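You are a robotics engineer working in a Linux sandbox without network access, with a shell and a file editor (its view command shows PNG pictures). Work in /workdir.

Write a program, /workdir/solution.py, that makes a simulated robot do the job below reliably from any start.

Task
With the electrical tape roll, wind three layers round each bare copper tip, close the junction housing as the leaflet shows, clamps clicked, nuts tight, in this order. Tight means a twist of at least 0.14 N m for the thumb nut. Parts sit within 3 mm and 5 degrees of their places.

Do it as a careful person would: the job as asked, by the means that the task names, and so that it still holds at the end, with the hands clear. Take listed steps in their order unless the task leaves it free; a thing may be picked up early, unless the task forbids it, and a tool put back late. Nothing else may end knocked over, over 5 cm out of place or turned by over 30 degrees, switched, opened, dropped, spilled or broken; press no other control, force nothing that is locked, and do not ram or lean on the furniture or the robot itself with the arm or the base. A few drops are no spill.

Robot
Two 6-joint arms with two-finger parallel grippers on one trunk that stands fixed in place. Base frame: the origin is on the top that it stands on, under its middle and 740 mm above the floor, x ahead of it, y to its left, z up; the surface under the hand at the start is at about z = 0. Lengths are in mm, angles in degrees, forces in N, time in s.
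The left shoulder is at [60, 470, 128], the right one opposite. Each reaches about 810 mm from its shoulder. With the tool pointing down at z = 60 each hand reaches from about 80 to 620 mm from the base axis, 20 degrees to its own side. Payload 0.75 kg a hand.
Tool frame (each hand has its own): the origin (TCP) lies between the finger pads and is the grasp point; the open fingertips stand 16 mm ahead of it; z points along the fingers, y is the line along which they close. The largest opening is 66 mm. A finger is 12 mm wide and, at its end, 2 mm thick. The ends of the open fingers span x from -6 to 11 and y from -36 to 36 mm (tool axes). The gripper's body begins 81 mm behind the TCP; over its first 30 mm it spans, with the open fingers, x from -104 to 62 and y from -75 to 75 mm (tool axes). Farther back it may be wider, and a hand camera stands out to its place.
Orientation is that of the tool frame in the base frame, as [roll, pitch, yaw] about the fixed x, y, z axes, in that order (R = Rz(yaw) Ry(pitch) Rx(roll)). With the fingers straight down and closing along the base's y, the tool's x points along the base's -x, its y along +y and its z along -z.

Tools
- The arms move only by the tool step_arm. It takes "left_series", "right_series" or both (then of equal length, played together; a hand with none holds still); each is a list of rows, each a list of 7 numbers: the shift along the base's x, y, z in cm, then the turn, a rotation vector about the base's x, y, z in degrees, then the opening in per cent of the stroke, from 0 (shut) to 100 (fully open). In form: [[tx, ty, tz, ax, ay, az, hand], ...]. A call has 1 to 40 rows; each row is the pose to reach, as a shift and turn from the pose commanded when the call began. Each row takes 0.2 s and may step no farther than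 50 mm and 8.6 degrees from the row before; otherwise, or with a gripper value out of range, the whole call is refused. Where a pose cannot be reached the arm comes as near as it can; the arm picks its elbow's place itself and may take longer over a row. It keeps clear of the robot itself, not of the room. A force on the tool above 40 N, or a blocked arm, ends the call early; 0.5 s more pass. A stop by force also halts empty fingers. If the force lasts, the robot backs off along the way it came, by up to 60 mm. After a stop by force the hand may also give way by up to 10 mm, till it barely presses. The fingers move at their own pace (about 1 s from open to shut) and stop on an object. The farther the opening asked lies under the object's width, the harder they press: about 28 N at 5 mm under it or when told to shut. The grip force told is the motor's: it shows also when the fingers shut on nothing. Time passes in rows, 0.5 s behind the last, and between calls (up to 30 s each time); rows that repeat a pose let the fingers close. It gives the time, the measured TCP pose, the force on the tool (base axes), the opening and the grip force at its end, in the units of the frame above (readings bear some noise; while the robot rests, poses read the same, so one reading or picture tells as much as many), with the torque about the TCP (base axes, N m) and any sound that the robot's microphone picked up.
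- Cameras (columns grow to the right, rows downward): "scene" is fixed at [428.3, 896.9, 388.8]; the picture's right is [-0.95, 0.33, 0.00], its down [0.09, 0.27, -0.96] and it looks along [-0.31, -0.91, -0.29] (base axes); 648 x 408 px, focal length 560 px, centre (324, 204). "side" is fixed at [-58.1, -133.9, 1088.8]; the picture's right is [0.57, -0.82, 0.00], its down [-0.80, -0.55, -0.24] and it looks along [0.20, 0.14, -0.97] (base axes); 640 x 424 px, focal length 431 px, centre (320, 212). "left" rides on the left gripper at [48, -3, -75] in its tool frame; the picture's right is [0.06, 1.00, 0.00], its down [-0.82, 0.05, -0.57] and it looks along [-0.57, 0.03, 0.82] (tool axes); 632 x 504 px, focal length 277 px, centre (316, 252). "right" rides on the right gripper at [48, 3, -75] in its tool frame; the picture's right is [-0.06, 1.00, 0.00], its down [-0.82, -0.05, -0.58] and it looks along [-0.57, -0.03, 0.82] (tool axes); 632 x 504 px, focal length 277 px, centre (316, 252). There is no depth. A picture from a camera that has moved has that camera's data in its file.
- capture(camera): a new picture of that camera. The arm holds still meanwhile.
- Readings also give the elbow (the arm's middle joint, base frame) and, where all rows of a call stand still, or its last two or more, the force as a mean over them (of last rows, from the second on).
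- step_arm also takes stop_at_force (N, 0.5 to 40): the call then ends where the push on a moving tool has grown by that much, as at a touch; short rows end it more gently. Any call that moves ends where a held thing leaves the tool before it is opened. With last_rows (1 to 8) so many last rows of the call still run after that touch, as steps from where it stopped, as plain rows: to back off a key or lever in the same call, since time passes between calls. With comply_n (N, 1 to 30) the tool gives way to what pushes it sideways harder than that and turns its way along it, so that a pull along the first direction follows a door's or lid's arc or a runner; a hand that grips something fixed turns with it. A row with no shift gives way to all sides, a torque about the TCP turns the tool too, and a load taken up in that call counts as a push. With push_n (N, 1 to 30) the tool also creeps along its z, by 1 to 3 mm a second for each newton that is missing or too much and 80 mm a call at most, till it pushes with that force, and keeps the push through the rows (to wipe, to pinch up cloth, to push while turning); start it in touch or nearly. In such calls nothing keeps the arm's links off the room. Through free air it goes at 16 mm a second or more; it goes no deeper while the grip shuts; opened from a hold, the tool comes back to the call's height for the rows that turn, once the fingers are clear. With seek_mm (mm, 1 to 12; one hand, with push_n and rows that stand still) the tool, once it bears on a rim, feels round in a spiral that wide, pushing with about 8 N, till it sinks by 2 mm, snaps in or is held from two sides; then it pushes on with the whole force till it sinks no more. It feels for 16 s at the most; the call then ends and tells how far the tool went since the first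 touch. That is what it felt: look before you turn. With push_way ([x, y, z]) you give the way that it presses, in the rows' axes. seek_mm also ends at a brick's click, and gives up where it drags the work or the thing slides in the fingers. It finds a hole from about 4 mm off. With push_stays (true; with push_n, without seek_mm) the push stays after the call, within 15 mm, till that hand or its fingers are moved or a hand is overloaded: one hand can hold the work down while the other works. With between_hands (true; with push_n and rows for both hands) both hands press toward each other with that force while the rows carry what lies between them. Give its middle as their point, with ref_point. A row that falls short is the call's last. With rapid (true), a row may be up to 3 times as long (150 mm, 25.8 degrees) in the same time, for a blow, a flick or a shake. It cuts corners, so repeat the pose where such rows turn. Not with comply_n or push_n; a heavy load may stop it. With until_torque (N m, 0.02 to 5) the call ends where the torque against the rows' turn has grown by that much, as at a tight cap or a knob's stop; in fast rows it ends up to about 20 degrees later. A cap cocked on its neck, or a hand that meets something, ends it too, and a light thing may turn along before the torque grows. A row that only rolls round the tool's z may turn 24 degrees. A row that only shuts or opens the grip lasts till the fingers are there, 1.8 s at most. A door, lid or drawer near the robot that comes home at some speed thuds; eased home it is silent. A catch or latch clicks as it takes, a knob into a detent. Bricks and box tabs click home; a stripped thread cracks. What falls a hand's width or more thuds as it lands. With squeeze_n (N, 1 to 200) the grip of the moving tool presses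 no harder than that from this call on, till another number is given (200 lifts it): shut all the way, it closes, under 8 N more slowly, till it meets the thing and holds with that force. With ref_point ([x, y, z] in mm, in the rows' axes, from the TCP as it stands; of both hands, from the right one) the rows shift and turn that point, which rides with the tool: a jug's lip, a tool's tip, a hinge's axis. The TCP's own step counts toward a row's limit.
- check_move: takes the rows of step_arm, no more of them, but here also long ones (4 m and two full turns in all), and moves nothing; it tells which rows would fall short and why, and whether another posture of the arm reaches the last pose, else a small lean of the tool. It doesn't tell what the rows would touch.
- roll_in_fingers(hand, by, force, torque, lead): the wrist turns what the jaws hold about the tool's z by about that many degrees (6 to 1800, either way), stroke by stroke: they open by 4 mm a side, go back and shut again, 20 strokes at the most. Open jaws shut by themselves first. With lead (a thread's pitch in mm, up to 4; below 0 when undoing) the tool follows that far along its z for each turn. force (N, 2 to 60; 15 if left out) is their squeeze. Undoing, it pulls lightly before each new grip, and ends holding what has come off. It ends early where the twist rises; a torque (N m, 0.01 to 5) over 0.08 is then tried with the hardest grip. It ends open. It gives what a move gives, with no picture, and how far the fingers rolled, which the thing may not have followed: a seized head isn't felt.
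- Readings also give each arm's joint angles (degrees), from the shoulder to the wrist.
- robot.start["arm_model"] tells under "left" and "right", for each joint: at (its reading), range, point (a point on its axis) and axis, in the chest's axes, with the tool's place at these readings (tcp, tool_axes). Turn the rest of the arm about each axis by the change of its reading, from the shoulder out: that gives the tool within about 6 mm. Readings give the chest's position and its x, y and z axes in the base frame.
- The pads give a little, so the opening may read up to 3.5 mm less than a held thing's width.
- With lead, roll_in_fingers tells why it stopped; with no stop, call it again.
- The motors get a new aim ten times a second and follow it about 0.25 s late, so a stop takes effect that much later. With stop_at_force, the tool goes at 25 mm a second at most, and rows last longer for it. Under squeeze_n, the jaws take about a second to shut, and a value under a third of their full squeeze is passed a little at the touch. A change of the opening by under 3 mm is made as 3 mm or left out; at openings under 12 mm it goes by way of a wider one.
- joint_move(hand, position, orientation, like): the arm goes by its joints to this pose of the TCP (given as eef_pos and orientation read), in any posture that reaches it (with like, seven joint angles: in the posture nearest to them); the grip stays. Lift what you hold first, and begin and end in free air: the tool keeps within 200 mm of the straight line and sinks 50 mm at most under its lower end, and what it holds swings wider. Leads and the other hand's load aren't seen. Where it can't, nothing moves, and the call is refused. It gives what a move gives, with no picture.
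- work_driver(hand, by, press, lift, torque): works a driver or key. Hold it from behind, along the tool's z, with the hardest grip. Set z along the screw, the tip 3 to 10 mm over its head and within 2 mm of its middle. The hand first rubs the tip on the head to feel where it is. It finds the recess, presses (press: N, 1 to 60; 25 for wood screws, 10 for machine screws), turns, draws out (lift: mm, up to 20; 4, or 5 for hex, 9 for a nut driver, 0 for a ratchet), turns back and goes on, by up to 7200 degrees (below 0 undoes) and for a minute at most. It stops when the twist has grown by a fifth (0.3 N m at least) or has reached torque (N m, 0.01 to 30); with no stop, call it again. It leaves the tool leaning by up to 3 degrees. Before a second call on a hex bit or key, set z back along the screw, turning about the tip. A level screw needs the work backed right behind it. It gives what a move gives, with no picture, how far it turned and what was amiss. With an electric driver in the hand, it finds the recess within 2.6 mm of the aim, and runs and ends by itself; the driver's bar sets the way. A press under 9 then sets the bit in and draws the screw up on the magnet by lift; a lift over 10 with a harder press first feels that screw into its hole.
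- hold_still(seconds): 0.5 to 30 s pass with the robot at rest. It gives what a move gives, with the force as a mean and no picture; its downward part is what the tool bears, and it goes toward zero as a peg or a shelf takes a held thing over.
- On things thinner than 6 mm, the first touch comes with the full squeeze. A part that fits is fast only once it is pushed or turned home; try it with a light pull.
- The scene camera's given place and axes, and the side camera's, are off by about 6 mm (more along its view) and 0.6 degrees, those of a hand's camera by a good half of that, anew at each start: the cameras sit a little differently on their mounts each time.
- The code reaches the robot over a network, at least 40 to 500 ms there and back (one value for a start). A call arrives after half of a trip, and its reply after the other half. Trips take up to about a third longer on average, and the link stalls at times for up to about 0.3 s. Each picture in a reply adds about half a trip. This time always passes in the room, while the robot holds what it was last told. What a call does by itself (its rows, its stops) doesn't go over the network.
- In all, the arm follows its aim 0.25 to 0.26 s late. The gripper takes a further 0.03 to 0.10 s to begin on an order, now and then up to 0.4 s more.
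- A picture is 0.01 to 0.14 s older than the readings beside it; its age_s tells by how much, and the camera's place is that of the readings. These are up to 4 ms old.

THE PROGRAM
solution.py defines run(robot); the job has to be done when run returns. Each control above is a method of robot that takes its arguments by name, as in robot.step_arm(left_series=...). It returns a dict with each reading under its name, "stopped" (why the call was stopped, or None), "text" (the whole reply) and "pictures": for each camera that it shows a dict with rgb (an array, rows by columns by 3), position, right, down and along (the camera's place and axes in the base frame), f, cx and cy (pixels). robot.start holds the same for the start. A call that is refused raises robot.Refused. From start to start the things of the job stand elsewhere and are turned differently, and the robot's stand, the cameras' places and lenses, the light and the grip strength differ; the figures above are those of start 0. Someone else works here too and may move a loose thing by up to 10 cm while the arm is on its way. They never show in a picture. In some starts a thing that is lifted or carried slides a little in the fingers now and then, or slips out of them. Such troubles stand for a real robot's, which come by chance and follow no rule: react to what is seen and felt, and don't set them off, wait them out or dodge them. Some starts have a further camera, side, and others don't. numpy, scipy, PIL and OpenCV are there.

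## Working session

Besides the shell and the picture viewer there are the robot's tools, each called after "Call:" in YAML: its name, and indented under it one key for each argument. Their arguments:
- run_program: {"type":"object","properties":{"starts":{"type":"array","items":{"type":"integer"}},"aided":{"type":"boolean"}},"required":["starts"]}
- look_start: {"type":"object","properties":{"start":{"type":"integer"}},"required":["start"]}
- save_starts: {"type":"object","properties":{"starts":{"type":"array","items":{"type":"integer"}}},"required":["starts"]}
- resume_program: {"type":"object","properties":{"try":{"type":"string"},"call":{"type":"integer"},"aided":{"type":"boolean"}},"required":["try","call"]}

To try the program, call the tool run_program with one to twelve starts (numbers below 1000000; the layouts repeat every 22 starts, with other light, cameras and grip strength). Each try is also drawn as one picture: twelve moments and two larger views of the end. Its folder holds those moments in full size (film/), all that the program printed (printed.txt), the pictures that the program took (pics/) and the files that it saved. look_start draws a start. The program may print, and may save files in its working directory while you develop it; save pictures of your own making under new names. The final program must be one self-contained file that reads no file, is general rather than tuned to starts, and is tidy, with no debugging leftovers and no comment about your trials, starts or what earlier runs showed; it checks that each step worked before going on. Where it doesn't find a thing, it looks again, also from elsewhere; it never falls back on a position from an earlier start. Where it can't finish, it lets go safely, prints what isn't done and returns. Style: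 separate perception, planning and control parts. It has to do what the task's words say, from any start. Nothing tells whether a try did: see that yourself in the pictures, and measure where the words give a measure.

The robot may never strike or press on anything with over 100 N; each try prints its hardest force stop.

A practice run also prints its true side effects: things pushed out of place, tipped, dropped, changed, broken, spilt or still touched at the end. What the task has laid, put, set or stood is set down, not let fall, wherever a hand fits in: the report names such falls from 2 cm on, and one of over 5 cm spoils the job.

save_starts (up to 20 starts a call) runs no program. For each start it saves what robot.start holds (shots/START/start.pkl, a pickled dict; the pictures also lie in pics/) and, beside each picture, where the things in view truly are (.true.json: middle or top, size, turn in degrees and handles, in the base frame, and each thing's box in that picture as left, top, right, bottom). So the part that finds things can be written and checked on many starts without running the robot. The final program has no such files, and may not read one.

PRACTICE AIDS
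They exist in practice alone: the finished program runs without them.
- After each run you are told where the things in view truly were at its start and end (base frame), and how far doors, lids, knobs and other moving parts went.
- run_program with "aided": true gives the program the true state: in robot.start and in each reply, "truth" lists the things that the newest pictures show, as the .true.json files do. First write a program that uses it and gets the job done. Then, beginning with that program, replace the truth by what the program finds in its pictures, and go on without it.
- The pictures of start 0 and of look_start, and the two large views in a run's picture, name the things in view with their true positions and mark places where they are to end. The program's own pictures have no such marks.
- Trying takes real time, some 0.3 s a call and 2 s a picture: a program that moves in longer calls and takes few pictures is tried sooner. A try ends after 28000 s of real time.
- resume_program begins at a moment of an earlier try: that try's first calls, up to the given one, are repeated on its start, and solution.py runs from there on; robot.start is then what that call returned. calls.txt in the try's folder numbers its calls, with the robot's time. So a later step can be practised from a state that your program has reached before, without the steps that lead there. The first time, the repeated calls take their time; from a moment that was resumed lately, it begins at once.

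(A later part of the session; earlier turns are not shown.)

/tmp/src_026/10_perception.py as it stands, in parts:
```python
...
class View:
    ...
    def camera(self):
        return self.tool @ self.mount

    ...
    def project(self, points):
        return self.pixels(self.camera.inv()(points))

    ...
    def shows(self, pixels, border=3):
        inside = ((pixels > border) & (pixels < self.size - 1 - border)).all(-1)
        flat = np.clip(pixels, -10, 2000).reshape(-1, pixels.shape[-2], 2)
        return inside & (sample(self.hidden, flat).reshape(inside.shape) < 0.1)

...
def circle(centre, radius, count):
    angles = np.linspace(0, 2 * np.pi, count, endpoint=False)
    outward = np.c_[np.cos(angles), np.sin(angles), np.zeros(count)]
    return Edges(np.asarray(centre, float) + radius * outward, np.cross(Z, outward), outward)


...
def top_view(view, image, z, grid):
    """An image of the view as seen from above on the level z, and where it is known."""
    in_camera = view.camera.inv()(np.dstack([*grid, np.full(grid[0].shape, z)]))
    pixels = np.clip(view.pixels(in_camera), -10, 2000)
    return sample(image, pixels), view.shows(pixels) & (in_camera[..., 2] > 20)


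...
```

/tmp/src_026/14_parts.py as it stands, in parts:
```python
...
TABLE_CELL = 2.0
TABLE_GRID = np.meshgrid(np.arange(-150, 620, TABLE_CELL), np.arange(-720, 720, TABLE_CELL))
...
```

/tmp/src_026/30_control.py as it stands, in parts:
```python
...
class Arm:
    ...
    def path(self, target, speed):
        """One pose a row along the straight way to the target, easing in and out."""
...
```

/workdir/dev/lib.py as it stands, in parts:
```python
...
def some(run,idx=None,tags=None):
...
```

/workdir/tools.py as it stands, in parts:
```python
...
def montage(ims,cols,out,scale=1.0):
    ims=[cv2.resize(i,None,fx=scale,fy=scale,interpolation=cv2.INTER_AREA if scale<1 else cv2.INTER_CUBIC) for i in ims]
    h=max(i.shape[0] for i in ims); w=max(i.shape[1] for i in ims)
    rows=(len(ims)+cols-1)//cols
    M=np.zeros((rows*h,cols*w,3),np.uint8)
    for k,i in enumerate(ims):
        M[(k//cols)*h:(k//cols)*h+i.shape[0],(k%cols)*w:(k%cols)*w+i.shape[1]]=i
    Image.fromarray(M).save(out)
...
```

View /workdir/pics/m1.png

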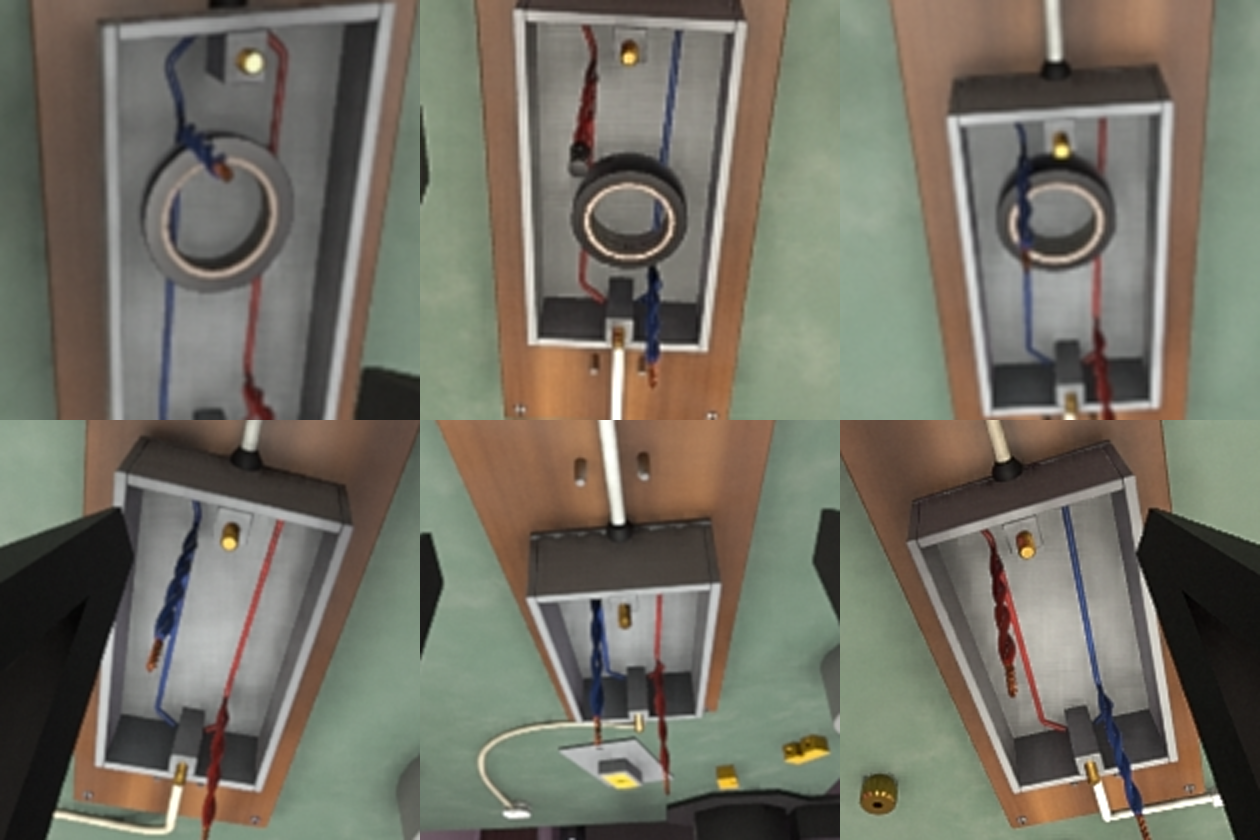

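```bash
cd /workdir && python - <<'E'
from tools import *
import glob,os
F=sorted(glob.glob('runs/027_start114/pics/*.png'));n=[int(os.path.basename(f)[:3]) for f in F]
f=[F[int(np.abs(np.array(n)-k).argmin())] for k in (393,396,413,501,523,587)];print(f)
montage([np.array(Image.open(x).convert('RGB'))[60:400,100:530] for x in f],3,'pics/m2.png',1)
E
```

```text
['runs/027_start114/pics/394_right.png', 'runs/027_start114/pics/394_right.png', 'runs/027_start114/pics/411_left.png', 'runs/027_start114/pics/491_right.png', 'runs/027_start114/pics/524_left.png', 'runs/027_start114/pics/593_right.png']
```

```bash
cd /workdir && ls runs/027_start114/pics | grep png | awk -F_ '$1>380 && $1<625' | tr '\n' ' '; sed -n '389,398p' runs/027_start114/calls.txt
```

```text
381_left.png 386_left.png 391_right.png 394_right.png 399_right.png 404_left.png 406_left.png 411_left.png 417_left.png 430_right.png 432_right.png 437_right.png 441_right.png 444_right.png 459_right.png 462_right.png 488_right.png 491_right.png 516_right.png 524_left.png 526_left.png 528_left.png 530_left.png 532_left.png 534_left.png 540_right.png 542_right.png 544_right.png 546_right.png 548_right.png 550_right.png 553_right.png 573_right.png 576_right.png 593_right.png 601_left.png 603_left.png 606_left.png 608_left.png 610_left.png 612_left.png 617_right.png 619_right.png 621_right.png 623_right.png 389 627.1 s capture
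390 629.6 s step_arm
391 633.5 s step_arm
392 634.9 s step_arm
393 635.1 s capture
394 636.7 s step_arm
395 637.8 s step_arm
396 637.9 s capture
397 639.3 s step_arm
398 640.4 s step_arm
```

View /workdir/pics/m2.png

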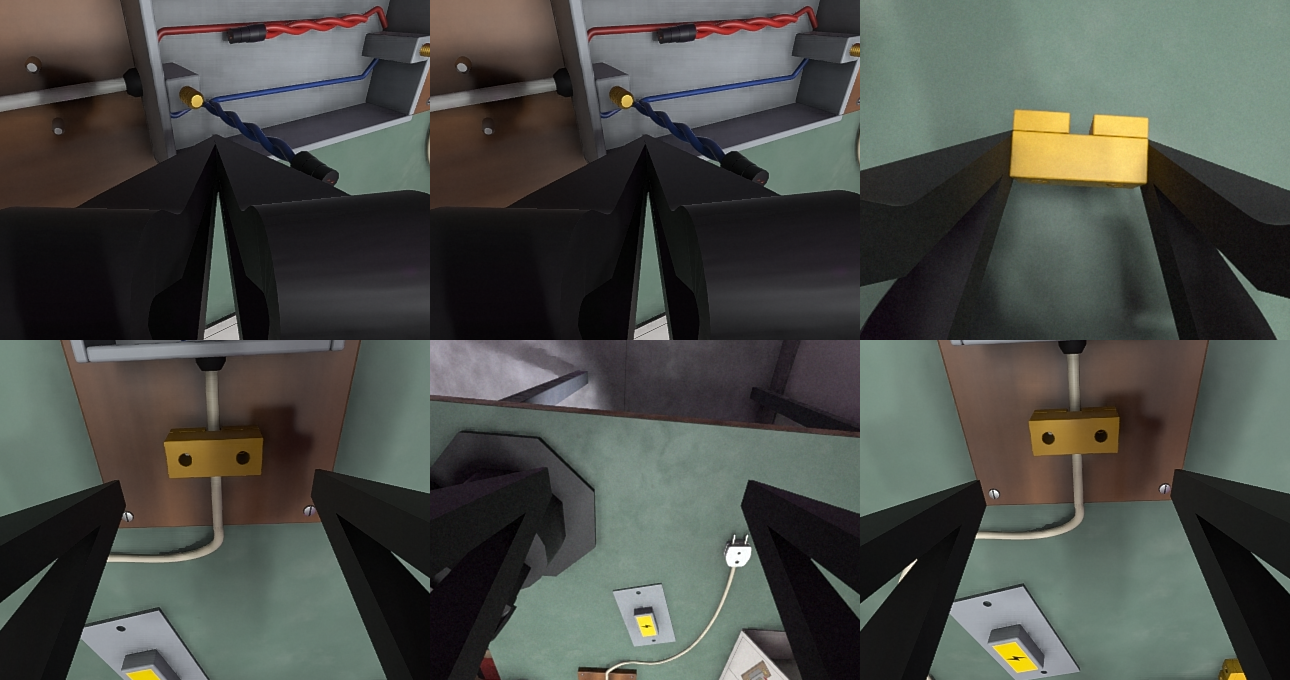

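```bash
cd /workdir && cat > dev/core.py <<'E'
exec(open('dev/lib.py').read())
import time
def core_score(view,level):
    red,known=top_view(view,np.log(view.colour[...,0]+12),level+17,TABLE_GRID)
    ridge=np.minimum(cv2.morphologyEx(red,cv2.MORPH_TOPHAT,np.ones((3,3),np.uint8))/0.2,1)*known
    radius=np.hypot(*np.meshgrid(*[np.arange(-13,14)*TABLE_CELL]*2))
    core,bare=abs(radius-18.1)<1,abs(abs(radius-18.1)-4.2)<1.2
    return cv2.filter2D(ridge.astype(np.float32),-1,core/core.sum()-bare/bare.sum())
for run in sys.argv[1:]:
    out=[];worst=0
    for v in some(run,tags=('sweep','track')):
        T=[t for t in v.d['truth'] if 'roll' in t['name']]
        c=np.array(T[0]['centre']) if T else np.array([9e3,0,0])
        for level in (0,14):
            s=core_score(v,level);near=np.hypot(TABLE_GRID[0]-c[0],TABLE_GRID[1]-c[1])<45
            close=np.hypot(TABLE_GRID[0]-v.camera.p[0],TABLE_GRID[1]-v.camera.p[1])<400
            worst=max(worst,s[~near&close].max())
            d=np.linalg.norm(c-v.camera.p)
            if T and (c[2]>15)==(level>0) and d<450 and v.shows(v.project(circle(c,24,12).points)[None]).all(): out.append('%d%s:%.2f'%(d,'B' if level else '',s[near].max()))
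        if len(out)>9: break
    print(run,'false %.2f'%worst,*out)
E
python dev/core.py 029_start{110,111,112,113,114,115,116,117,118,119,120,80} 025_start{83,84,85,86,87,96,97,102,103}
```

```text
029_start110 false 0.36 424:0.98 446:0.95 331:0.63 141:0.64 123:0.71 431B:0.96 353B:0.89 310B:0.80 437B:0.86 366B:0.91
029_start111 false 0.37 387:0.99 336:0.82 133:0.50 114:0.60 392:0.96
029_start112 false 0.39 389:0.97 339:0.98 135:0.79 116:0.85 380:0.95
029_start113 false 0.38 364:0.94 327:0.63 134:0.77 117:0.78 424B:0.89 357B:0.90 440B:0.80 363B:0.89 313B:0.80
029_start114 false 0.37 404:1.00 344:0.77 313:0.71 132:0.60 114:0.63 446:0.94 381:0.97 338:0.95
029_start115 false 0.38 395:0.98 353:0.93 336:0.83 142:0.80 125:0.73 410B:0.85 345B:0.68 385B:0.85 327B:0.87 308B:0.46
029_start116 false 0.38 375:0.97 138:0.71 123:0.67
029_start117 false 0.38 431:0.89 426:0.99 357:0.99 326:0.31 135:0.68 119:0.57 432B:0.73 358B:0.93 317B:0.79 438B:0.74
029_start118 false 0.37 368:0.88 133:0.73 117:0.65 443:0.95 369:0.95 331:0.95 446:0.96 373:0.96 333:0.89
029_start119 false 0.38 356:0.81 129:0.56 111:0.51 422:0.88 416:0.83 418:0.96 340:0.85 423:0.91
029_start120 false 0.37 356:0.85 141:0.58 122:0.60
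029_start80 false 0.38 356:0.82 144:0.66 125:0.54 356:0.98
025_start83 false 0.36 363:0.89 128:0.60 116:0.48
025_start84 false 0.37 384:0.91 328:0.76 315:0.71 124:0.90 111:0.90
025_start85 false 0.37 370:0.92 128:0.65 112:0.74 396:0.97 379:0.90 128:0.67 113:0.72
025_start86 false 0.38 374:0.90 132:0.76 135:0.73 118:0.76 381:0.14 378:0.16
025_start87 false 0.38 376:0.97 133:0.71 130:0.76 114:0.67 222:0.82
025_start96 false 0.37 367:0.98 131:0.90 115:0.78 135:0.82 114:0.78 447:0.03 444:0.07
025_start97 false 0.37 359:0.91 140:0.68 123:0.62 124:0.91 109:0.88 140:0.76 123:0.66 383:0.90
025_start102 false 0.37 368:1.00 352:0.96 131:0.89 115:0.83
025_start103 false 0.38 350:0.98 134:0.70 116:0.76
```

```bash
cd /workdir && wc -l src/*.py && cat src/00_geometry.py src/10_perception.py
```

```text
  156 src/00_geometry.py
  318 src/10_perception.py
  301 src/14_parts.py
   31 src/16_joints.py
   76 src/18_errors.py
  354 src/20_planning.py
  289 src/30_control.py
  378 src/40_workbench.py
  277 src/90_job.py
 2180 total
"""Tape two wire joints, bend them flat and close their junction housing.

Lengths are in mm, angles in degrees, forces in N. Poses are in the base frame unless
said otherwise. The file has five parts: geometry, perception, planning, control, the job.
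"""
import itertools
import re
from collections import namedtuple
from functools import partial

import cv2
import numpy as np
from scipy.linalg import block_diag
from scipy.ndimage import gaussian_filter1d
from scipy.spatial.transform import Rotation


class Trouble(Exception):
    """A step could not be done."""


# ======================================================================================
# Geometry: poses, and the measures of the robot and of the things
# ======================================================================================

X, Y, Z = np.eye(3)


def rot(vector):
    return Rotation.from_rotvec(np.asarray(vector, float), degrees=True).as_matrix()


def rotvec(matrix):
    return Rotation.from_matrix(matrix).as_rotvec(degrees=True)


def unit(vectors):
    return vectors / np.maximum(np.linalg.norm(vectors, axis=-1, keepdims=True), 1e-9)


def wrap(angle, period=360.0):
    return (angle + period / 2) % period - period / 2


def bearing(vector):
    return np.degrees(np.arctan2(vector[1], vector[0]))


def heading(angle):
    return rot(Z * angle) @ X


def pointing_down(yaw=0.0, pitch=0.0):
    """Tool axes with the fingers down. At yaw 0 the hand's camera looks along +x, and a
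    positive pitch turns it further down."""
    return rot(Z * yaw) @ rot(Y * pitch) @ np.diag([-1.0, 1.0, -1.0])


class Pose:
    def __init__(self, p=(0, 0, 0), R=np.eye(3)):
        self.p = np.array(p, float)
        self.R = np.array(R, float)

    def __matmul__(self, other):
        return Pose(self(other.p), self.R @ other.R)

    def __call__(self, points):
        return np.asarray(points, float) @ self.R.T + self.p

    def inv(self):
        return Pose(-self.R.T @ self.p, self.R.T)

    def shifted(self, shift):
        return Pose(self.p + shift, self.R)

    def moved(self, twist):
        """Shifted by twist[:3] and turned about its own origin by twist[3:]."""
        return Pose(self.p + twist[:3], rot(twist[3:]) @ self.R)

    def twist_to(self, other):
        return np.r_[other.p - self.p, rotvec(other.R @ self.R.T)]

    @property
    def yaw(self):
        return bearing(self.R[:, 0])


def lying(x, y, yaw=0.0, z=0.0):
    return Pose((x, y, z), rot(Z * yaw))


class Chain:
    """Kinematics of one arm: waist, shoulder, elbow, forearm roll, wrist pitch, tool roll."""

    UPPER_ARM, FOREARM, HAND = 305.94, 300.0, 199.7
    LOW = np.array([-172.0, -88.0, 14.0, -172.0, 12.0, -171.0])
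    HIGH = np.array([172.0, 79.0, 172.0, 172.0, 123.0, 171.0])

    def __init__(self, side):
        self.shoulder = np.array([60.0, 470.0 * side, 128.0])

    def joints(self, pose):
        a, b = self.UPPER_ARM, self.FOREARM
        wrist = pose.p - self.HAND * pose.R[:, 2] - self.shoulder
        elbow = np.arccos(np.clip((wrist @ wrist - a * a - b * b) / (2 * a * b), -1, 1))
        lean = (np.arctan2(np.hypot(*wrist[:2]), wrist[2])
                - np.arctan2(b * np.sin(elbow), a + b * np.cos(elbow)))
        waist, lean, elbow = bearing(wrist), np.degrees(lean), np.degrees(elbow)
        m = (rot(Z * waist) @ rot(Y * (lean + elbow))).T @ pose.R
        return np.r_[waist, lean, elbow, bearing(m[:, 2]),
                     np.degrees(np.arccos(np.clip(m[2, 2], -1, 1))),
                     bearing((-m[2, 0], m[2, 1]))]

    def links(self, q):
        """The tool's pose, and each joint's axis and a point on it."""
        waist = rot(Z * q[0])
        upper, fore = waist @ rot(Y * q[1]), waist @ rot(Y * (q[1] + q[2]))
        rolled = fore @ rot(Z * q[3])
        tool = rolled @ rot(Y * q[4]) @ rot(Z * q[5])
        elbow = self.shoulder + self.UPPER_ARM * upper[:, 2]
        wrist = elbow + self.FOREARM * fore[:, 2]
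        axes = np.array([Z, waist[:, 1], waist[:, 1], fore[:, 2], rolled[:, 1], tool[:, 2]])
        points = np.array([self.shoulder, self.shoulder, elbow, wrist, wrist, wrist])
        return Pose(wrist + self.HAND * tool[:, 2], tool), axes, points

    def pose(self, q):
        return self.links(q)[0]

    def jacobian(self, q):
        """The tool's twist for one degree of each joint."""
        tool, axes, points = self.links(q)
        return np.vstack([np.radians(np.cross(axes, tool.p - points)).T, axes.T])

    def gravity(self, q):
        """The torque of the arm's weight on each joint, in N m."""
        tool, axes, points = self.links(q)
        masses = [((points[1] + points[2]) / 2, 0.8, 1), ((points[2] + points[3]) / 2, 0.75, 2),
                  (points[3] + 80 * tool.R[:, 2], 0.9, 5)]
        return np.array([sum(axes[i] @ np.cross(at - points[i], -9.81e-3 * kg * Z)
                             for at, kg, last in masses if i <= last) for i in range(6)])

    def margin(self, q):
        """How many degrees the joints stay within their limits; negative if out of reach."""
        return min((q - self.LOW).min(), (self.HIGH - q).min())


# The housing's frame lies on the table under its middle, with y along the lead.
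BOARD = np.array([60.0, 160.0, 11.9])          # half width, half length, height
BOX = np.array([40.0, 75.0, 47.6])
BOX_INSIDE = np.array([36.4, 71.45])
STUD_Y, STUD_TOP, THREAD_LENGTH, THREAD_PITCH = 64.0, 58.5, 6.5, 1.0
PIN_X, PIN_Y, PIN_TOP = 12.0, 112.5, 22.8
JOINT_PIVOT = np.array([-14.0, 45.0, 24.0])    # the other one lies opposite
JOINT_LENGTH, COPPER_LENGTH = 78.0, 12.5

FINGERTIP = 16.2                               # ahead of the TCP


# ======================================================================================
# Perception
# ======================================================================================

def sample(image, pixels):
    pixels = np.asarray(pixels, np.float32)
    return cv2.remap(image, pixels[..., 0], pixels[..., 1], cv2.INTER_LINEAR,
                     borderMode=cv2.BORDER_REPLICATE)


def soft_step(value, at, width):
    return 0.5 + 0.5 * np.tanh((value - at) / width)


def table_colour(picture):
    """The colour of the green table top: that of the greenest part of the picture."""
    pixels = cv2.blur(np.asarray(picture["rgb"], np.float32), (5, 5))[::4, ::4].reshape(-1, 3)
    pixels = pixels[pixels.mean(1) > 0.5 * np.percentile(pixels.mean(1), 80)]
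    logs = np.log(pixels + 8)
    greenness = logs[:, 1] - 0.7 * logs[:, 0] - 0.3 * logs[:, 2]
    return np.median(pixels[greenness > np.percentile(greenness, 95) - 0.06], axis=0)


class View:
    """A picture, with the pose of the tool that carried the camera and the camera's mount.
    Its colours are balanced on the table top, which this camera shows in the colour `table`."""

    TABLE = np.array([98.0, 122.0, 108.0])

    def __init__(self, picture, table, tool, mount, gap, posture):
        self.rgb = np.asarray(picture["rgb"])
        self.f = picture["f"]
        self.centre = np.array([picture["cx"], picture["cy"]]) - 0.5
        self.size = np.array(self.rgb.shape[1::-1])
        self.tool, self.mount, self.gap, self.posture = tool, mount, gap, posture
        colour = cv2.GaussianBlur(self.rgb.astype(np.float32), (0, 0), 0.6)
        self.colour = colour * (self.TABLE / table).astype(np.float32)
        self.grey = self.colour.mean(2)
        logs = np.log(self.colour + 8)
        self.redness = logs[..., 0] - logs[..., 1]
        yellowness = (logs[..., 0] + logs[..., 1]) / 2 - logs[..., 2]
        self.yellow = soft_step(yellowness - 1.3 * np.maximum(self.redness, 0), 0.36, 0.15)
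        self.brown = soft_step(self.redness, 0.05, 0.06)
        self.not_table = soft_step(self.redness, -0.115, 0.035)
        self.hidden = np.zeros(self.grey.shape, np.float32)

    @property
    def camera(self):
        return self.tool @ self.mount

    def pixels(self, in_camera):
        return self.f * in_camera[..., :2] / np.maximum(in_camera[..., 2:], 1e-3) + self.centre

    def project(self, points):
        return self.pixels(self.camera.inv()(points))

    def on_plane(self, pixels, z):
        rays = (np.asarray(pixels, float) - self.centre) / self.f
        rays = np.concatenate([rays, np.ones_like(rays[..., :1])], -1) @ self.camera.R.T
        return self.camera.p + rays * (z - self.camera.p[2]) / np.minimum(rays[..., 2:], -1e-3)

    def shows(self, pixels, border=3):
        inside = ((pixels > border) & (pixels < self.size - 1 - border)).all(-1)
        flat = np.clip(pixels, -10, 2000).reshape(-1, pixels.shape[-2], 2)
        return inside & (sample(self.hidden, flat).reshape(inside.shape) < 0.1)

    def hide(self, corners_in_camera, grow=3):
        """Leave the picture of a convex body out of all searches."""
        hull = cv2.convexHull(np.clip(self.pixels(corners_in_camera), -4000, 4000).astype(np.int32))
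        cv2.fillConvexPoly(self.hidden, hull, 1.0)
        cv2.polylines(self.hidden, [hull], True, 1.0, 2 * grow + 1)

    def hide_fingers(self):
        self.hidden[:] = 0
        for part, side in itertools.product(FINGER_PARTS, (1, -1)):
            self.hide(self.mount.inv()((part + Y * self.gap / 2) * (1, side, 1)))


# ---- Fitting the edges of a known shape to a picture

Edges = namedtuple("Edges", "points tangents outward")
Fit = namedtuple("Fit", "x information support count")


def line(a, b, outward, count):
    a, b = np.asarray(a, float), np.asarray(b, float)
    steps = (np.arange(count)[:, None] + 0.5) / count
    return Edges(a + steps * (b - a), np.tile(unit(b - a), (count, 1)),
                 np.tile(np.asarray(outward, float), (count, 1)))


def polygon(corners, z, spacing):
    """The edges of a level polygon whose corners run anticlockwise."""
    corners = np.c_[np.asarray(corners, float), np.full(len(corners), z)]
    return joined(line(a, b, unit(np.cross(b - a, Z)), max(2, int(np.linalg.norm(b - a) / spacing)))
                  for a, b in zip(corners, np.roll(corners, -1, 0)))


def rectangle(x, y, z, spacing):
    return polygon([(x, y), (-x, y), (-x, -y), (x, -y)], z, spacing)


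def circle(centre, radius, count):
    angles = np.linspace(0, 2 * np.pi, count, endpoint=False)
    outward = np.c_[np.cos(angles), np.sin(angles), np.zeros(count)]
    return Edges(np.asarray(centre, float) + radius * outward, np.cross(Z, outward), outward)


def joined(parts):
    return Edges(*map(np.concatenate, zip(*parts)))


def subset(edges, keep):
    return Edges(*(part[keep] for part in edges))


def facing(edges, eye):
    return ((eye - edges.points) * edges.outward).sum(1) > 0


def hits(points, eye, boxes, since):
    """Whether the lines from the points (0) to the eye (1) meet a box beyond `since`."""
    rays = eye - points
    rays = np.where(np.abs(rays) < 1e-9, 1e-9, rays)
    hit = np.zeros(len(rays), bool)
    for low, high in boxes:
        a, b = (np.add(low, 0.1) - points) / rays, (np.subtract(high, 0.1) - points) / rays
        hit |= np.maximum(a, b).min(1) > np.maximum(np.minimum(a, b).max(1), since)
    return hit


def unblocked(edges, eye, boxes):
    """The edges that none of the boxes (low corner, high corner) hides from the eye."""
    return subset(edges, ~hits(edges.points, eye, boxes, 0))


def silhouette(edges, eye, boxes):
    """Those of the boxes' edges that have the background on one side."""
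    aside = unit(np.cross(edges.tangents, eye - edges.points))
    one, other = (hits(edges.points + k * aside, eye, boxes, -np.inf) for k in (0.5, -0.5))
    return subset(edges._replace(outward=np.where(one[:, None], -aside, aside)), one != other)


def prism(corners, low, high, spacing):
    return joined([polygon(corners, low, spacing), polygon(corners, high, spacing)]
                  + [line((*each, low), (*each, high), unit(np.array([*each, 0.0])),
                          max(2, int((high - low) / spacing))) for each in corners])


def drum_outline(radius, half_height, eye):
    near, far = np.sign(eye[2]) * half_height * Z, -np.sign(eye[2]) * half_height * Z
    top, foot = circle(near, radius, 60), circle(far, radius, 60)
    return joined([subset(top, ~facing(top, eye)), subset(foot, facing(foot, eye))])


def placed(pose, edges):
    return Edges(pose(edges.points), edges.tangents @ pose.R.T, edges.outward @ pose.R.T)


def in_picture(view, pose, edges):
    """The edges' pixels, and there the directions along them and outward across them."""
    pixels = view.pixels(pose(edges.points))
    along = unit(view.pixels(pose(edges.points + 0.1 * edges.tangents)) - pixels)
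    across = along[:, ::-1] * (-1, 1)
    out = view.pixels(pose(edges.points + 0.1 * edges.outward)) - pixels
    return pixels, along, across * np.where((across * out).sum(1) < 0, -1, 1)[:, None]


def match_edges(view, pose, edges, reach, inside):
    """Search across each edge for its picture: for a fall of the image `inside` on the way
    out if that is given, else for any change of colour."""
    pixels, along, across = in_picture(view, pose, edges)
    steps = np.arange(-reach - 0.5, reach + 0.51, 0.5)
    strips = np.clip(pixels[:, None] + steps[:, None] * across[:, None], -10, 2000)
    profile = sum(sample(view.colour if inside is None else inside,
                         strips + k * along[:, None]) for k in (-1, 0, 1)) / 3
    slope = gaussian_filter1d(profile, max(1.2, reach / 10), axis=1, order=1)
    score = np.linalg.norm(slope, axis=2) / 1.5 if inside is None else -slope / 0.02
    score = score * view.shows(strips)
    best = score[:, 1:-1].argmax(1) + 1
    left, peak, right = (score[np.arange(len(best)), best + k] for k in (-1, 0, 1))
    offset = steps[best] + 0.25 * (left - right) / np.minimum(left - 2 * peak + right, -1e-6)
    seen = (pose(edges.points)[:, 2] > 15) & view.shows(pixels[None])[0]
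    found = seen & (peak > 1) & (peak >= left) & (peak >= right)
    return seen, found, pixels + offset[:, None] * across, across


def fit_shape(view, place, spread, stages, x=None):
    """Fit the parameters x of a shape's pose in the camera, place(x), with the prior
    covariance `spread` about zero. A stage is (edges for an eye, reach in pixels, inside)."""
    prior = np.linalg.inv(spread)
    x = np.zeros(len(prior)) if x is None else np.array(x, float)
    failed = Fit(x, np.zeros_like(prior), 0.0, 0)
    for shape, reach, inside in stages:
        edges = shape(place(x).inv().p)
        if len(edges.points) < 8:
            return failed
        seen, found, pixels, across = match_edges(view, place(x), edges, reach, inside)
        if found.sum() < 8:
            return failed
        points, pixels, across = edges.points[found], pixels[found], across[found]

        def misses(at):
            return ((view.pixels(place(at)(points)) - pixels) * across).sum(1)

        noise = max(0.45, reach / 6)
        for scale in (3, 2, 1, 1):
            miss = misses(x)
            slope = np.array([(misses(x + step) - miss) / 0.01 for step in 0.01 * np.eye(len(x))])
            weight = 1 / (noise ** 2 + (miss / scale) ** 2)
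            information = slope * weight @ slope.T / 4
            x = x - np.linalg.solve(information + prior, slope * weight @ miss / 4 + prior @ x)
    close = int((np.abs(misses(x)) < 0.8).sum())
    return Fit(x, information, close / seen.sum(), close)


def spread_of(*sigmas):
    return np.diag(np.square(np.array(sigmas, float)))


# ---- The hand's camera against the fingers

# Outline of a finger in the tool frame, with y counted outward from its pad:
# two points, the direction out of the finger, and the number of samples.
FINGER_LINES = [((8.93, 2.29, 16.23), (18.95, 23.04, -32.66), (0, 1, 0.4), 24),
                ((-1.76, 0.21, 13.4), (-23.91, 6.42, -47.21), (-0.3, -1, 0), 24),
                ((8.41, -0.04, 16.27), (0.67, -0.11, 16.15), (0, -1, 0.2), 10),
                ((9.56, 7.84, -55.03), (-2.98, 7.34, -55.27), (0, 1, 0), 12)]
FINGER_PARTS = [np.array([(-1, 0, 16.2), (9, 0, 16.2), (-1, 2.3, 16.2), (9, 2.3, 16.2),
                          (-24, 6.4, -47), (19, 6.4, -47), (19, 23, -33), (19, 30, -47),
                          (-24, 30, -47)]),
                np.array(list(itertools.product((-28, 26), (5, 45), (-42, -62))))]


def finger_edges(gap, lines):
    one = joined(line(*each) for each in lines)
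    one = one._replace(points=one.points + Y * gap / 2)
    return joined([one, Edges(*(part * (1, -1, 1) for part in one))])


def fit_mount(views):
    """The camera's pose in the tool frame, from the open fingers' outline in several views."""
    view = views[0]
    view.hidden[:] = 0
    usual, bright = np.percentile([each.grey for each in views], (50, 80), axis=0).astype(np.float32)
    darkness, brightness = -0.8 * np.log(bright + 50), usual / -100
    flanks = finger_edges(view.gap, FINGER_LINES[:2])
    outline = finger_edges(view.gap, FINGER_LINES)
    stages = ([(lambda eye: flanks, reach, darkness) for reach in (30, 20, 10)]
              + [(lambda eye: outline, 8, darkness)]
              + [(lambda eye: outline, reach, brightness) for reach in (4, 3, 2)])
    fit = max((fit_shape(view, lambda x: view.mount.moved(x).inv(),
                         spread_of(3.5, 3.5, 3.5, 0.35, 0.35, 0.35), stages, (*guess, 0, 0, 0))
               for guess in itertools.product((-8, 0, 8), repeat=3)),
              key=lambda each: each.count)
    return view.mount.moved(fit.x), fit


# ---- The housing

BOARD_TOP = rectangle(*BOARD, 4)
BOARD_FOOT = rectangle(*BOARD[:2], 0, 4)
HOUSING_EDGES = joined([BOARD_TOP, BOARD_FOOT, rectangle(*BOX[:2], BOARD[2], 3)])
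RIM_EDGES = joined([rectangle(*BOX, 3), rectangle(*BOX_INSIDE, BOX[2], 3)])
HOUSING_BODIES = [(BOARD * (-1, -1, 0), BOARD)] + [
    (np.minimum(a, b), np.maximum(a, b)) for s in (1, -1) for a, b in (
        ((s * BOX_INSIDE[0], -BOX[1], 0), BOX * (s, 1, 1)),
        ((-BOX[0], s * BOX_INSIDE[1], 0), BOX * (1, s, 1)))]
COVER_BODIES = [((-BOX[0], -BOX[1], 0), BOX + Z * 3.3), ((-15, -29.5, 0), (15, 29.5, BOX[2] + 20))]
STUD_TOPS = joined(circle((0, y, STUD_TOP), 2.9, 20) for y in (-STUD_Y, STUD_Y))


def fit_tool_to_housing(view, housing, spread, covered=False):
    """The twist from the view's tool pose to the one from which the housing looks so."""
    edges = joined([HOUSING_EDGES, STUD_TOPS if covered else RIM_EDGES])
    bodies = HOUSING_BODIES + (COVER_BODIES if covered else [])

    def board_outline(eye):
        return unblocked(joined([subset(BOARD_TOP, ~facing(BOARD_TOP, eye)),
                                 subset(BOARD_FOOT, facing(BOARD_FOOT, eye))]), eye, bodies)

    sigmas = np.sqrt(np.diag(spread))
    reach = 3 * view.f * np.hypot(np.radians(sigmas[3:].max()),
                                  sigmas[:3].max() / view.camera.p[2])
    stages = [(board_outline, r, view.brown) for r in (45, 30, 15, 8) if r < 1.6 * reach]
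    stages += [(lambda eye: unblocked(edges, eye, bodies), r, None) for r in (5, 3, 2)]
    return fit_shape(view, lambda x: (view.tool.moved(x) @ view.mount).inv() @ housing,
                     spread, stages)


def top_view(view, image, z, grid):
    """An image of the view as seen from above on the level z, and where it is known."""
    in_camera = view.camera.inv()(np.dstack([*grid, np.full(grid[0].shape, z)]))
    pixels = np.clip(view.pixels(in_camera), -10, 2000)
    return sample(image, pixels), view.shows(pixels) & (in_camera[..., 2] > 20)


def find_housing(view):
    """The rough pose of the wooden board with the box on it, and how well it matches."""
    cell = 4.0
    xs, ys = np.arange(-250, 750, cell), np.arange(-800, 800, cell)
    woody, known = top_view(view, view.brown, BOARD[2], np.meshgrid(xs, ys))
    evidence = ((2 * woody - 1) * known).astype(np.float32)
    offsets = np.dstack(np.meshgrid(*[np.arange(-50, 51) * cell] * 2))
    best = (-np.inf, None)
    for yaw in range(-90, 90, 4):
        local = np.abs(offsets @ rot(Z * yaw)[:2, :2])
        board = (local < BOARD[:2]).all(2)
        bare = board & ~(local < BOX[:2] + 8).all(2)
        around = (local < BOARD[:2] + 20).all(2) & ~board
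        score = cv2.filter2D(evidence, -1, (bare / bare.sum() - around / around.sum()) / 2,
                             borderType=cv2.BORDER_CONSTANT)
        row, column = np.unravel_index(score.argmax(), score.shape)
        if score.max() > best[0]:
            best = (score.max(), lying(xs[column], ys[row], yaw))
    return best
```

```bash
cd /workdir && cat src/14_parts.py
```

```text
# ---- The loose parts. A part's frame lies in its middle, with z up as it is fitted.

def turns(step):
    return [lying(0, 0, yaw) for yaw in range(0, 360, step)]


class Kind:
    """half: half the size. symmetries: the turns that make no difference.
    rests: the ways in which it may lie on a level top. stops: those in which it is set down."""

    symmetries = turns(15) + [turn @ Pose(R=rot(X * 180)) for turn in turns(15)]
    rests = stops = [np.eye(3)]

    def resting(self, x, y, yaw, rest, level=0.0):
        return Pose((x, y, level + np.abs(rest[2]) @ self.half), rot(Z * yaw) @ rest)

    def blocks(self):
        """Boxes about the part's middle that hold it, each as its far upper corner."""
        return [self.half]


class Roll(Kind):
    name, half = "tape roll", np.array([24.5, 24.5, 8.5])
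    CORE = (17.35, 18.9)

    def outline(self, eye):
        return drum_outline(self.half[0], self.half[2], eye)

    def core(self, eye):
        inner, outer = (circle(np.sign(eye[2]) * self.half[2] * Z, r, 60) for r in self.CORE)
        return joined([inner._replace(outward=-inner.outward), outer])

    def looks(self, view):
        return np.maximum(view.not_table, soft_step(-view.grey, -32, 8))

    def stages(self, view, reaches, on_table, scale):
        if on_table:
            stages = [(self.outline, reach, self.looks(view)) for reach in reaches]
        else:
            stages = [(self.core, reach, 2.5 * view.redness) for reach in reaches]
        if scale < 1.8:
            return stages + [(self.outline, 2, None)]
        return stages + [(self.core, 3, 2.5 * view.redness),
                         (lambda eye: joined([self.core(eye), self.outline(eye)]), 2, None)]


class Nut(Kind):
    name, half = "thumb nut", np.array([10.7, 10.7, 8.0])
    symmetries = turns(15)
    rests = [np.eye(3), *(turn.R @ rot(X * 90) for turn in turns(30)), rot(X * 180)]
    stops = rests[:-1]
    # Its profile, from the plain collar underneath over the ribbed grip to the face.
    HEIGHTS, RADII = (-8.0, -5.3, -3.8, 7.0, 8.0), (8.8, 8.8, 10.95, 10.95, 10.1)
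    RIBS, BORE, MOUTH = 11.2, 3.15, 3.8
    FLATS, FLATS_GAP = 45.0, 20.1       # the angle between flats, and the widest gap read on them

    def in_the_way(self, edges, eye, steps):
        """Whether the nut is met at one of these steps along the edges' lines of sight."""
        points = edges.points + steps[:, None, None] * unit(eye - edges.points)
        radii = np.interp(points[..., 2], self.HEIGHTS, self.RADII, 0, 0)
        return (np.hypot(points[..., 0], points[..., 1]) < radii - 0.1).any(0)

    def ring(self, index):
        ring = circle(Z * self.HEIGHTS[index], self.RADII[index], 60)
        return ring._replace(outward=ring.outward + Z * np.sign(self.HEIGHTS[index]))

    def flanks(self, eye):
        radius, low, high = self.RIBS, *self.HEIGHTS[2:4]
        apart = np.degrees(np.arccos(min(radius / np.hypot(*eye[:2]), 1)))
        ways = [heading(bearing(eye) + turn) for turn in (-apart, apart)]
        return joined(line(radius * way + Z * low, radius * way + Z * high, way,
                           int(12 * (1 - abs(unit(eye)[2])))) for way in ways)

    def outline(self, eye, rings=(0, 2, 3, 4)):
        edges = joined([self.flanks(eye), *map(self.ring, rings)])
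        return subset(edges, ~self.in_the_way(edges, eye, np.arange(-20, 20, 0.7)))

    def details(self, eye):
        near, bore, others = (4, self.BORE, (0, 2)) if eye[2] > 0 else (0, self.MOUTH, (2, 3, 4))
        if abs(unit(eye - Z * self.HEIGHTS[near])[2]) < 0.3:
            return self.outline(eye)
        return joined([self.ring(near), circle(Z * self.HEIGHTS[near], bore, 30),
                       self.outline(eye, others)])

    def looks(self, view):
        warmth = np.log((view.colour[..., 0] + 8) / (view.colour[..., 2] + 8))
        glare = soft_step(np.maximum(view.grey + 30, view.rgb[..., 0]), 240, 10)
        return np.max([view.yellow, soft_step(warmth, 0.9, 0.1), glare], 0)

    def stages(self, view, reaches, on_table, scale):
        brass = (self.looks(view) if on_table else
                 np.sqrt(np.maximum(view.colour[..., 0] - view.colour[..., 2], 0) + 4) / 8)
        stages = [(self.outline, reach, brass) for reach in reaches]
        if scale < 1.6:
            return stages + [(self.outline, 2, None)]
        return stages + [(self.details, reach, None) for reach in (4, 2)]


class Clamp(Kind):
    name, half = "lead clamp", np.array([20.0, 8.0, 10.0])
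    symmetries = turns(180)
    rests = [rot(X * angle) for angle in (0, 90, -90, 180)]
    stops = [turn.R @ rest for turn, rest in itertools.product(turns(30)[:6], rests[:3])]
    GROOVE, HOLE = (3.6, -3.4), 2.9
    BODIES = [((-20, -8, GROOVE[1]), (20, 8, 10)),
              ((-20, -8, -10), (-GROOVE[0], 8, 0)), ((GROOVE[0], -8, -10), (20, 8, 0))]
    EDGES = placed(Pose(R=rot(90 * X)), prism(
        [(20, 10), (-20, 10), (-20, -10), (-GROOVE[0], -10), (-GROOVE[0], GROOVE[1]), GROOVE,
         (GROOVE[0], -10), (20, -10)], -8, 8, 1.3))

    def outline(self, eye):
        return silhouette(self.EDGES, eye, self.BODIES)

    def details(self, eye):
        holes = [circle((x, 0, 10 * np.sign(eye[2])), self.HOLE, 16) for x in (-PIN_X, PIN_X)]
        return joined([unblocked(self.EDGES, eye, self.BODIES)]
                      + (holes if abs(unit(eye)[2]) > 0.5 else []))

    def looks(self, view):
        return view.yellow

    def stages(self, view, reaches, on_table, scale):
        return ([(self.outline, reach, view.yellow) for reach in reaches]
                + [(self.details, 2, None)])


class Cover(Kind):
    name, half = "cover", np.array([40.0, 75.0, 10.0])
    symmetries = turns(180)
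    stops = [turn.R for turn in turns(30)[:6]]
    PLATE, HANDLE, LABEL, HOLE = 3.3, (15.0, 29.5), (12.05, 26.05), 3.9
    BODIES = [(-half, (40, 75, PLATE - 10)), ((-HANDLE[0], -HANDLE[1], -10), (*HANDLE, 10))]
    TOP, FOOT = rectangle(40, 75, PLATE - 10, 2.5), rectangle(40, 75, -10, 2.5)

    def blocks(self):
        return [np.array(high) for _, high in self.BODIES]

    def label(self, eye):
        return rectangle(*self.LABEL, 9.8, 1.5)

    def outline(self, eye):
        return unblocked(joined([subset(self.TOP, ~facing(self.TOP, eye)),
                                 subset(self.FOOT, facing(self.FOOT, eye))]), eye, self.BODIES[1:])

    def details(self, eye):
        holes = [circle((0, y, self.PLATE - 10), self.HOLE, 16) for y in (-STUD_Y, STUD_Y)]
        return unblocked(joined([self.label(eye), self.TOP, *holes]), eye, self.BODIES[1:])

    def looks(self, view):
        return view.not_table

    def stages(self, view, reaches, on_table, scale):
        return ([(self.label, reach, view.yellow) for reach in reaches]
                + [(self.outline, reach, view.not_table) for reach in (10, 5) if on_table]
                + [(self.details, reach, None) for reach in (3, 2)])


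ROLL, NUT, CLAMP, COVER = Roll(), Nut(), Clamp(), Cover()


def fit_part(view, kind, guess, spread, on_table=True):
    """The pose of a part near the guess, and the fit. `spread` is the guess's covariance."""
    camera = view.camera.inv()
    scale = view.f / np.linalg.norm(camera(guess.p))
    slack = 3.5 * scale * np.sqrt(spread.diagonal()[:3].max())
    reaches = [r for r in (28, 18, 10, 6, 4) if r < max(slack, 6.5)]
    fit = fit_shape(view, lambda x: camera @ guess.moved(x), spread,
                    kind.stages(view, reaches, on_table, scale))
    return guess.moved(fit.x), fit


def levelled(pose, guess):
    """The pose with no other tilt than the guess has."""
    return Pose(pose.p, rot(guess.twist_to(pose)[3:] * Z) @ guess.R)


def hide_part(view, kind, pose, grow=3):
    in_camera = view.camera.inv() @ pose
    points = in_camera(kind.outline(in_camera.inv().p).points)
    if len(points) > 2 and points[:, 2].min() > 5:
        view.hide(points, grow)


TABLE_CELL = 2.0
TABLE_GRID = np.meshgrid(np.arange(-150, 620, TABLE_CELL), np.arange(-720, 720, TABLE_CELL))
Sighting = namedtuple("Sighting", "score kind pose")


def roll_guesses(view, level_at):
    solid, known = top_view(view, ROLL.looks(view), 2 * ROLL.half[2], TABLE_GRID)
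    radius = np.hypot(*np.meshgrid(*[np.arange(-18, 19) * TABLE_CELL] * 2))
    ring, bare = (radius > 18) & (radius < 24), (radius < 9) | ((radius > 28) & (radius < 35))
    score = cv2.filter2D(((solid - 0.5) * known).astype(np.float32), -1,
                         ring / ring.sum() - bare / bare.sum())
    for row, column in np.argwhere((score == cv2.dilate(score, np.ones((21, 21)))) & (score > 0.3)):
        x, y = TABLE_GRID[0][row, column], TABLE_GRID[1][row, column]
        yield [(ROLL, ROLL.resting(x, y, 0, np.eye(3), level_at((x, y, 0))))]


def yellow_guesses(view, level_at):
    """For each yellow patch, the parts that it might belong to."""
    mask = cv2.morphologyEx(((NUT.looks(view) > 0.5) & (view.hidden == 0)).astype(np.uint8),
                            cv2.MORPH_CLOSE, np.ones((3, 3), np.uint8))
    count, labels, stats, middles = cv2.connectedComponentsWithStats(mask)
    for i in np.flatnonzero(stats[1:, cv2.CC_STAT_AREA] > 50) + 1:
        level = level_at(view.on_plane(middles[i], 20))
        points = view.on_plane(np.argwhere(labels == i)[:, ::-1], level + 9)
        middle = points.mean(0)
        seen = view.camera.inv()(middle)
        area = len(points) * (seen[2] / view.f) ** 2 * unit(seen)[2]
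        yaw = bearing(np.linalg.eigh(np.cov(points[:, :2].T))[1][:, 1])
        guesses = []
        if 170 < area < 650:
            # From afar a nut looks alike however it lies.
            guesses += [(NUT, NUT.resting(*middle[:2], 0, rest, level))
                        for rest in NUT.rests[:None if np.linalg.norm(seen) < 180 else 1]]
        if 430 < area < 1600:
            guesses += [(CLAMP, CLAMP.resting(*middle[:2], yaw, rest, level))
                        for rest in CLAMP.rests]
        if 400 < area < 1700:
            x, y, _ = view.on_plane(middles[i], level + 20)
            guesses.append((COVER, COVER.resting(x, y, yaw + 90, np.eye(3), level)))
        yield guesses


def table_around(view, kind, pose):
    """The share of bare table in a ring round the part."""
    ring = circle(pose.p * (1, 1, 0), np.hypot(*kind.half[:2]) + 14, 40).points
    pixels = view.project(ring)[None]
    return 1 - np.mean(np.r_[sample(view.not_table, pixels)[view.shows(pixels)], 1.0])


def outline_contrast(view, kind, pose):
    """By how much the picture looks more like the part just inside its outline than outside."""
    in_camera = view.camera.inv() @ pose
    pixels, _, across = in_picture(view, in_camera, kind.outline(in_camera.inv().p))
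    offset = max(3.0, 2 * view.f / np.linalg.norm(in_camera.p))
    inside, outside = (np.clip(pixels + k * across, -10, 2000)[None] for k in (-offset, offset))
    image, seen = kind.looks(view), view.shows(inside) & view.shows(outside)
    step = (sample(image, inside) - sample(image, outside)) * seen
    return float(step.sum() / max(seen.sum(), 0.7 * seen.size, 1))


def sight_part(view, kind, guess):
    """The sighting of a part that rests about as guessed; it scores 0 if there is none."""
    pose, fit = fit_part(view, kind, guess, spread_of(4.5, 4.5, 2.5, 0.7, 0.7, 10))
    seen = fit.support > 0.5 and fit.count > 30 and abs(fit.x[2]) < 7
    nearness = 1.2 - np.linalg.norm(guess.p - view.camera.p) / 1500
    score = fit.support * outline_contrast(view, kind, pose) * nearness if seen else 0.0
    return Sighting(score, kind, levelled(pose, guess))


def detect_parts(view, level_at):
    """The loose parts that the view shows. level_at(point) is the height of the top there."""
    sightings = []
    for guesses in itertools.chain(roll_guesses(view, level_at), yellow_guesses(view, level_at)):
        rivals = [sight_part(view, kind, guess) for kind, guess in guesses
                  if np.linalg.norm(guess.p - view.camera.p) < 520
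                  and (level_at(guess.p) > 0 or table_around(view, kind, guess) > 0.3)]
        sightings += sorted((s for s in rivals if s.score > 0.4), key=lambda s: -s.score)[:1]
    return sightings


class TableMap:
    """What else is on the table: slim things such as leads, which are low, and broad ones
    ahead of the robot's feet such as the cards, which rise with a slope."""

    LOW_HEIGHT, TALL_SLOPE, FEET_END = 9.0, np.radians(68), 175.0

    def __init__(self):
        self.weight, self.covered = np.zeros((2, *TABLE_GRID[0].shape), np.float32)
        self.to_low = self.to_tall = np.full(TABLE_GRID[0].shape, 1000, np.float32)

    def add(self, view):
        """Take in a view in which the known things are hidden."""
        evidence, known = top_view(view, view.not_table, 3, TABLE_GRID)
        x, y, z = view.camera.p
        weight = known * (1e5 / ((TABLE_GRID[0] - x) ** 2 + (TABLE_GRID[1] - y) ** 2 + z * z)) ** 3
        self.weight += weight
        self.covered += weight * evidence

    def settle(self):
        _, labels, stats, _ = cv2.connectedComponentsWithStats(
            (self.covered > 0.45 * self.weight).astype(np.uint8))
        low = ((labels > 0) & (stats[labels, cv2.CC_STAT_AREA] > 40)).astype(np.uint8)
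        tall = low * (TABLE_GRID[0] > self.FEET_END)
        for operation, cells in ((cv2.MORPH_CLOSE, 5), (cv2.MORPH_OPEN, 25), (cv2.MORPH_CLOSE, 61)):
            tall = cv2.morphologyEx(tall, operation, np.ones((cells, cells), np.uint8))
        self.to_low = TABLE_CELL * cv2.distanceTransform(1 - low, cv2.DIST_L2, 5)
        self.to_tall = TABLE_CELL * (cv2.distanceTransform(1 - tall, cv2.DIST_L2, 5)
                                     - cv2.distanceTransform(tall, cv2.DIST_L2, 5))

    def distance(self, points):
        cells = (points[None, :, :2] - (TABLE_GRID[0][0, 0], TABLE_GRID[1][0, 0])) / TABLE_CELL
        heights = points[:, 2]
        low = np.hypot(sample(self.to_low, cells)[0], np.maximum(heights - self.LOW_HEIGHT, 0))
        tall = (sample(self.to_tall, cells)[0] * np.sin(self.TALL_SLOPE)
                + heights * np.cos(self.TALL_SLOPE))
        return min(low.min(), tall.min())
```

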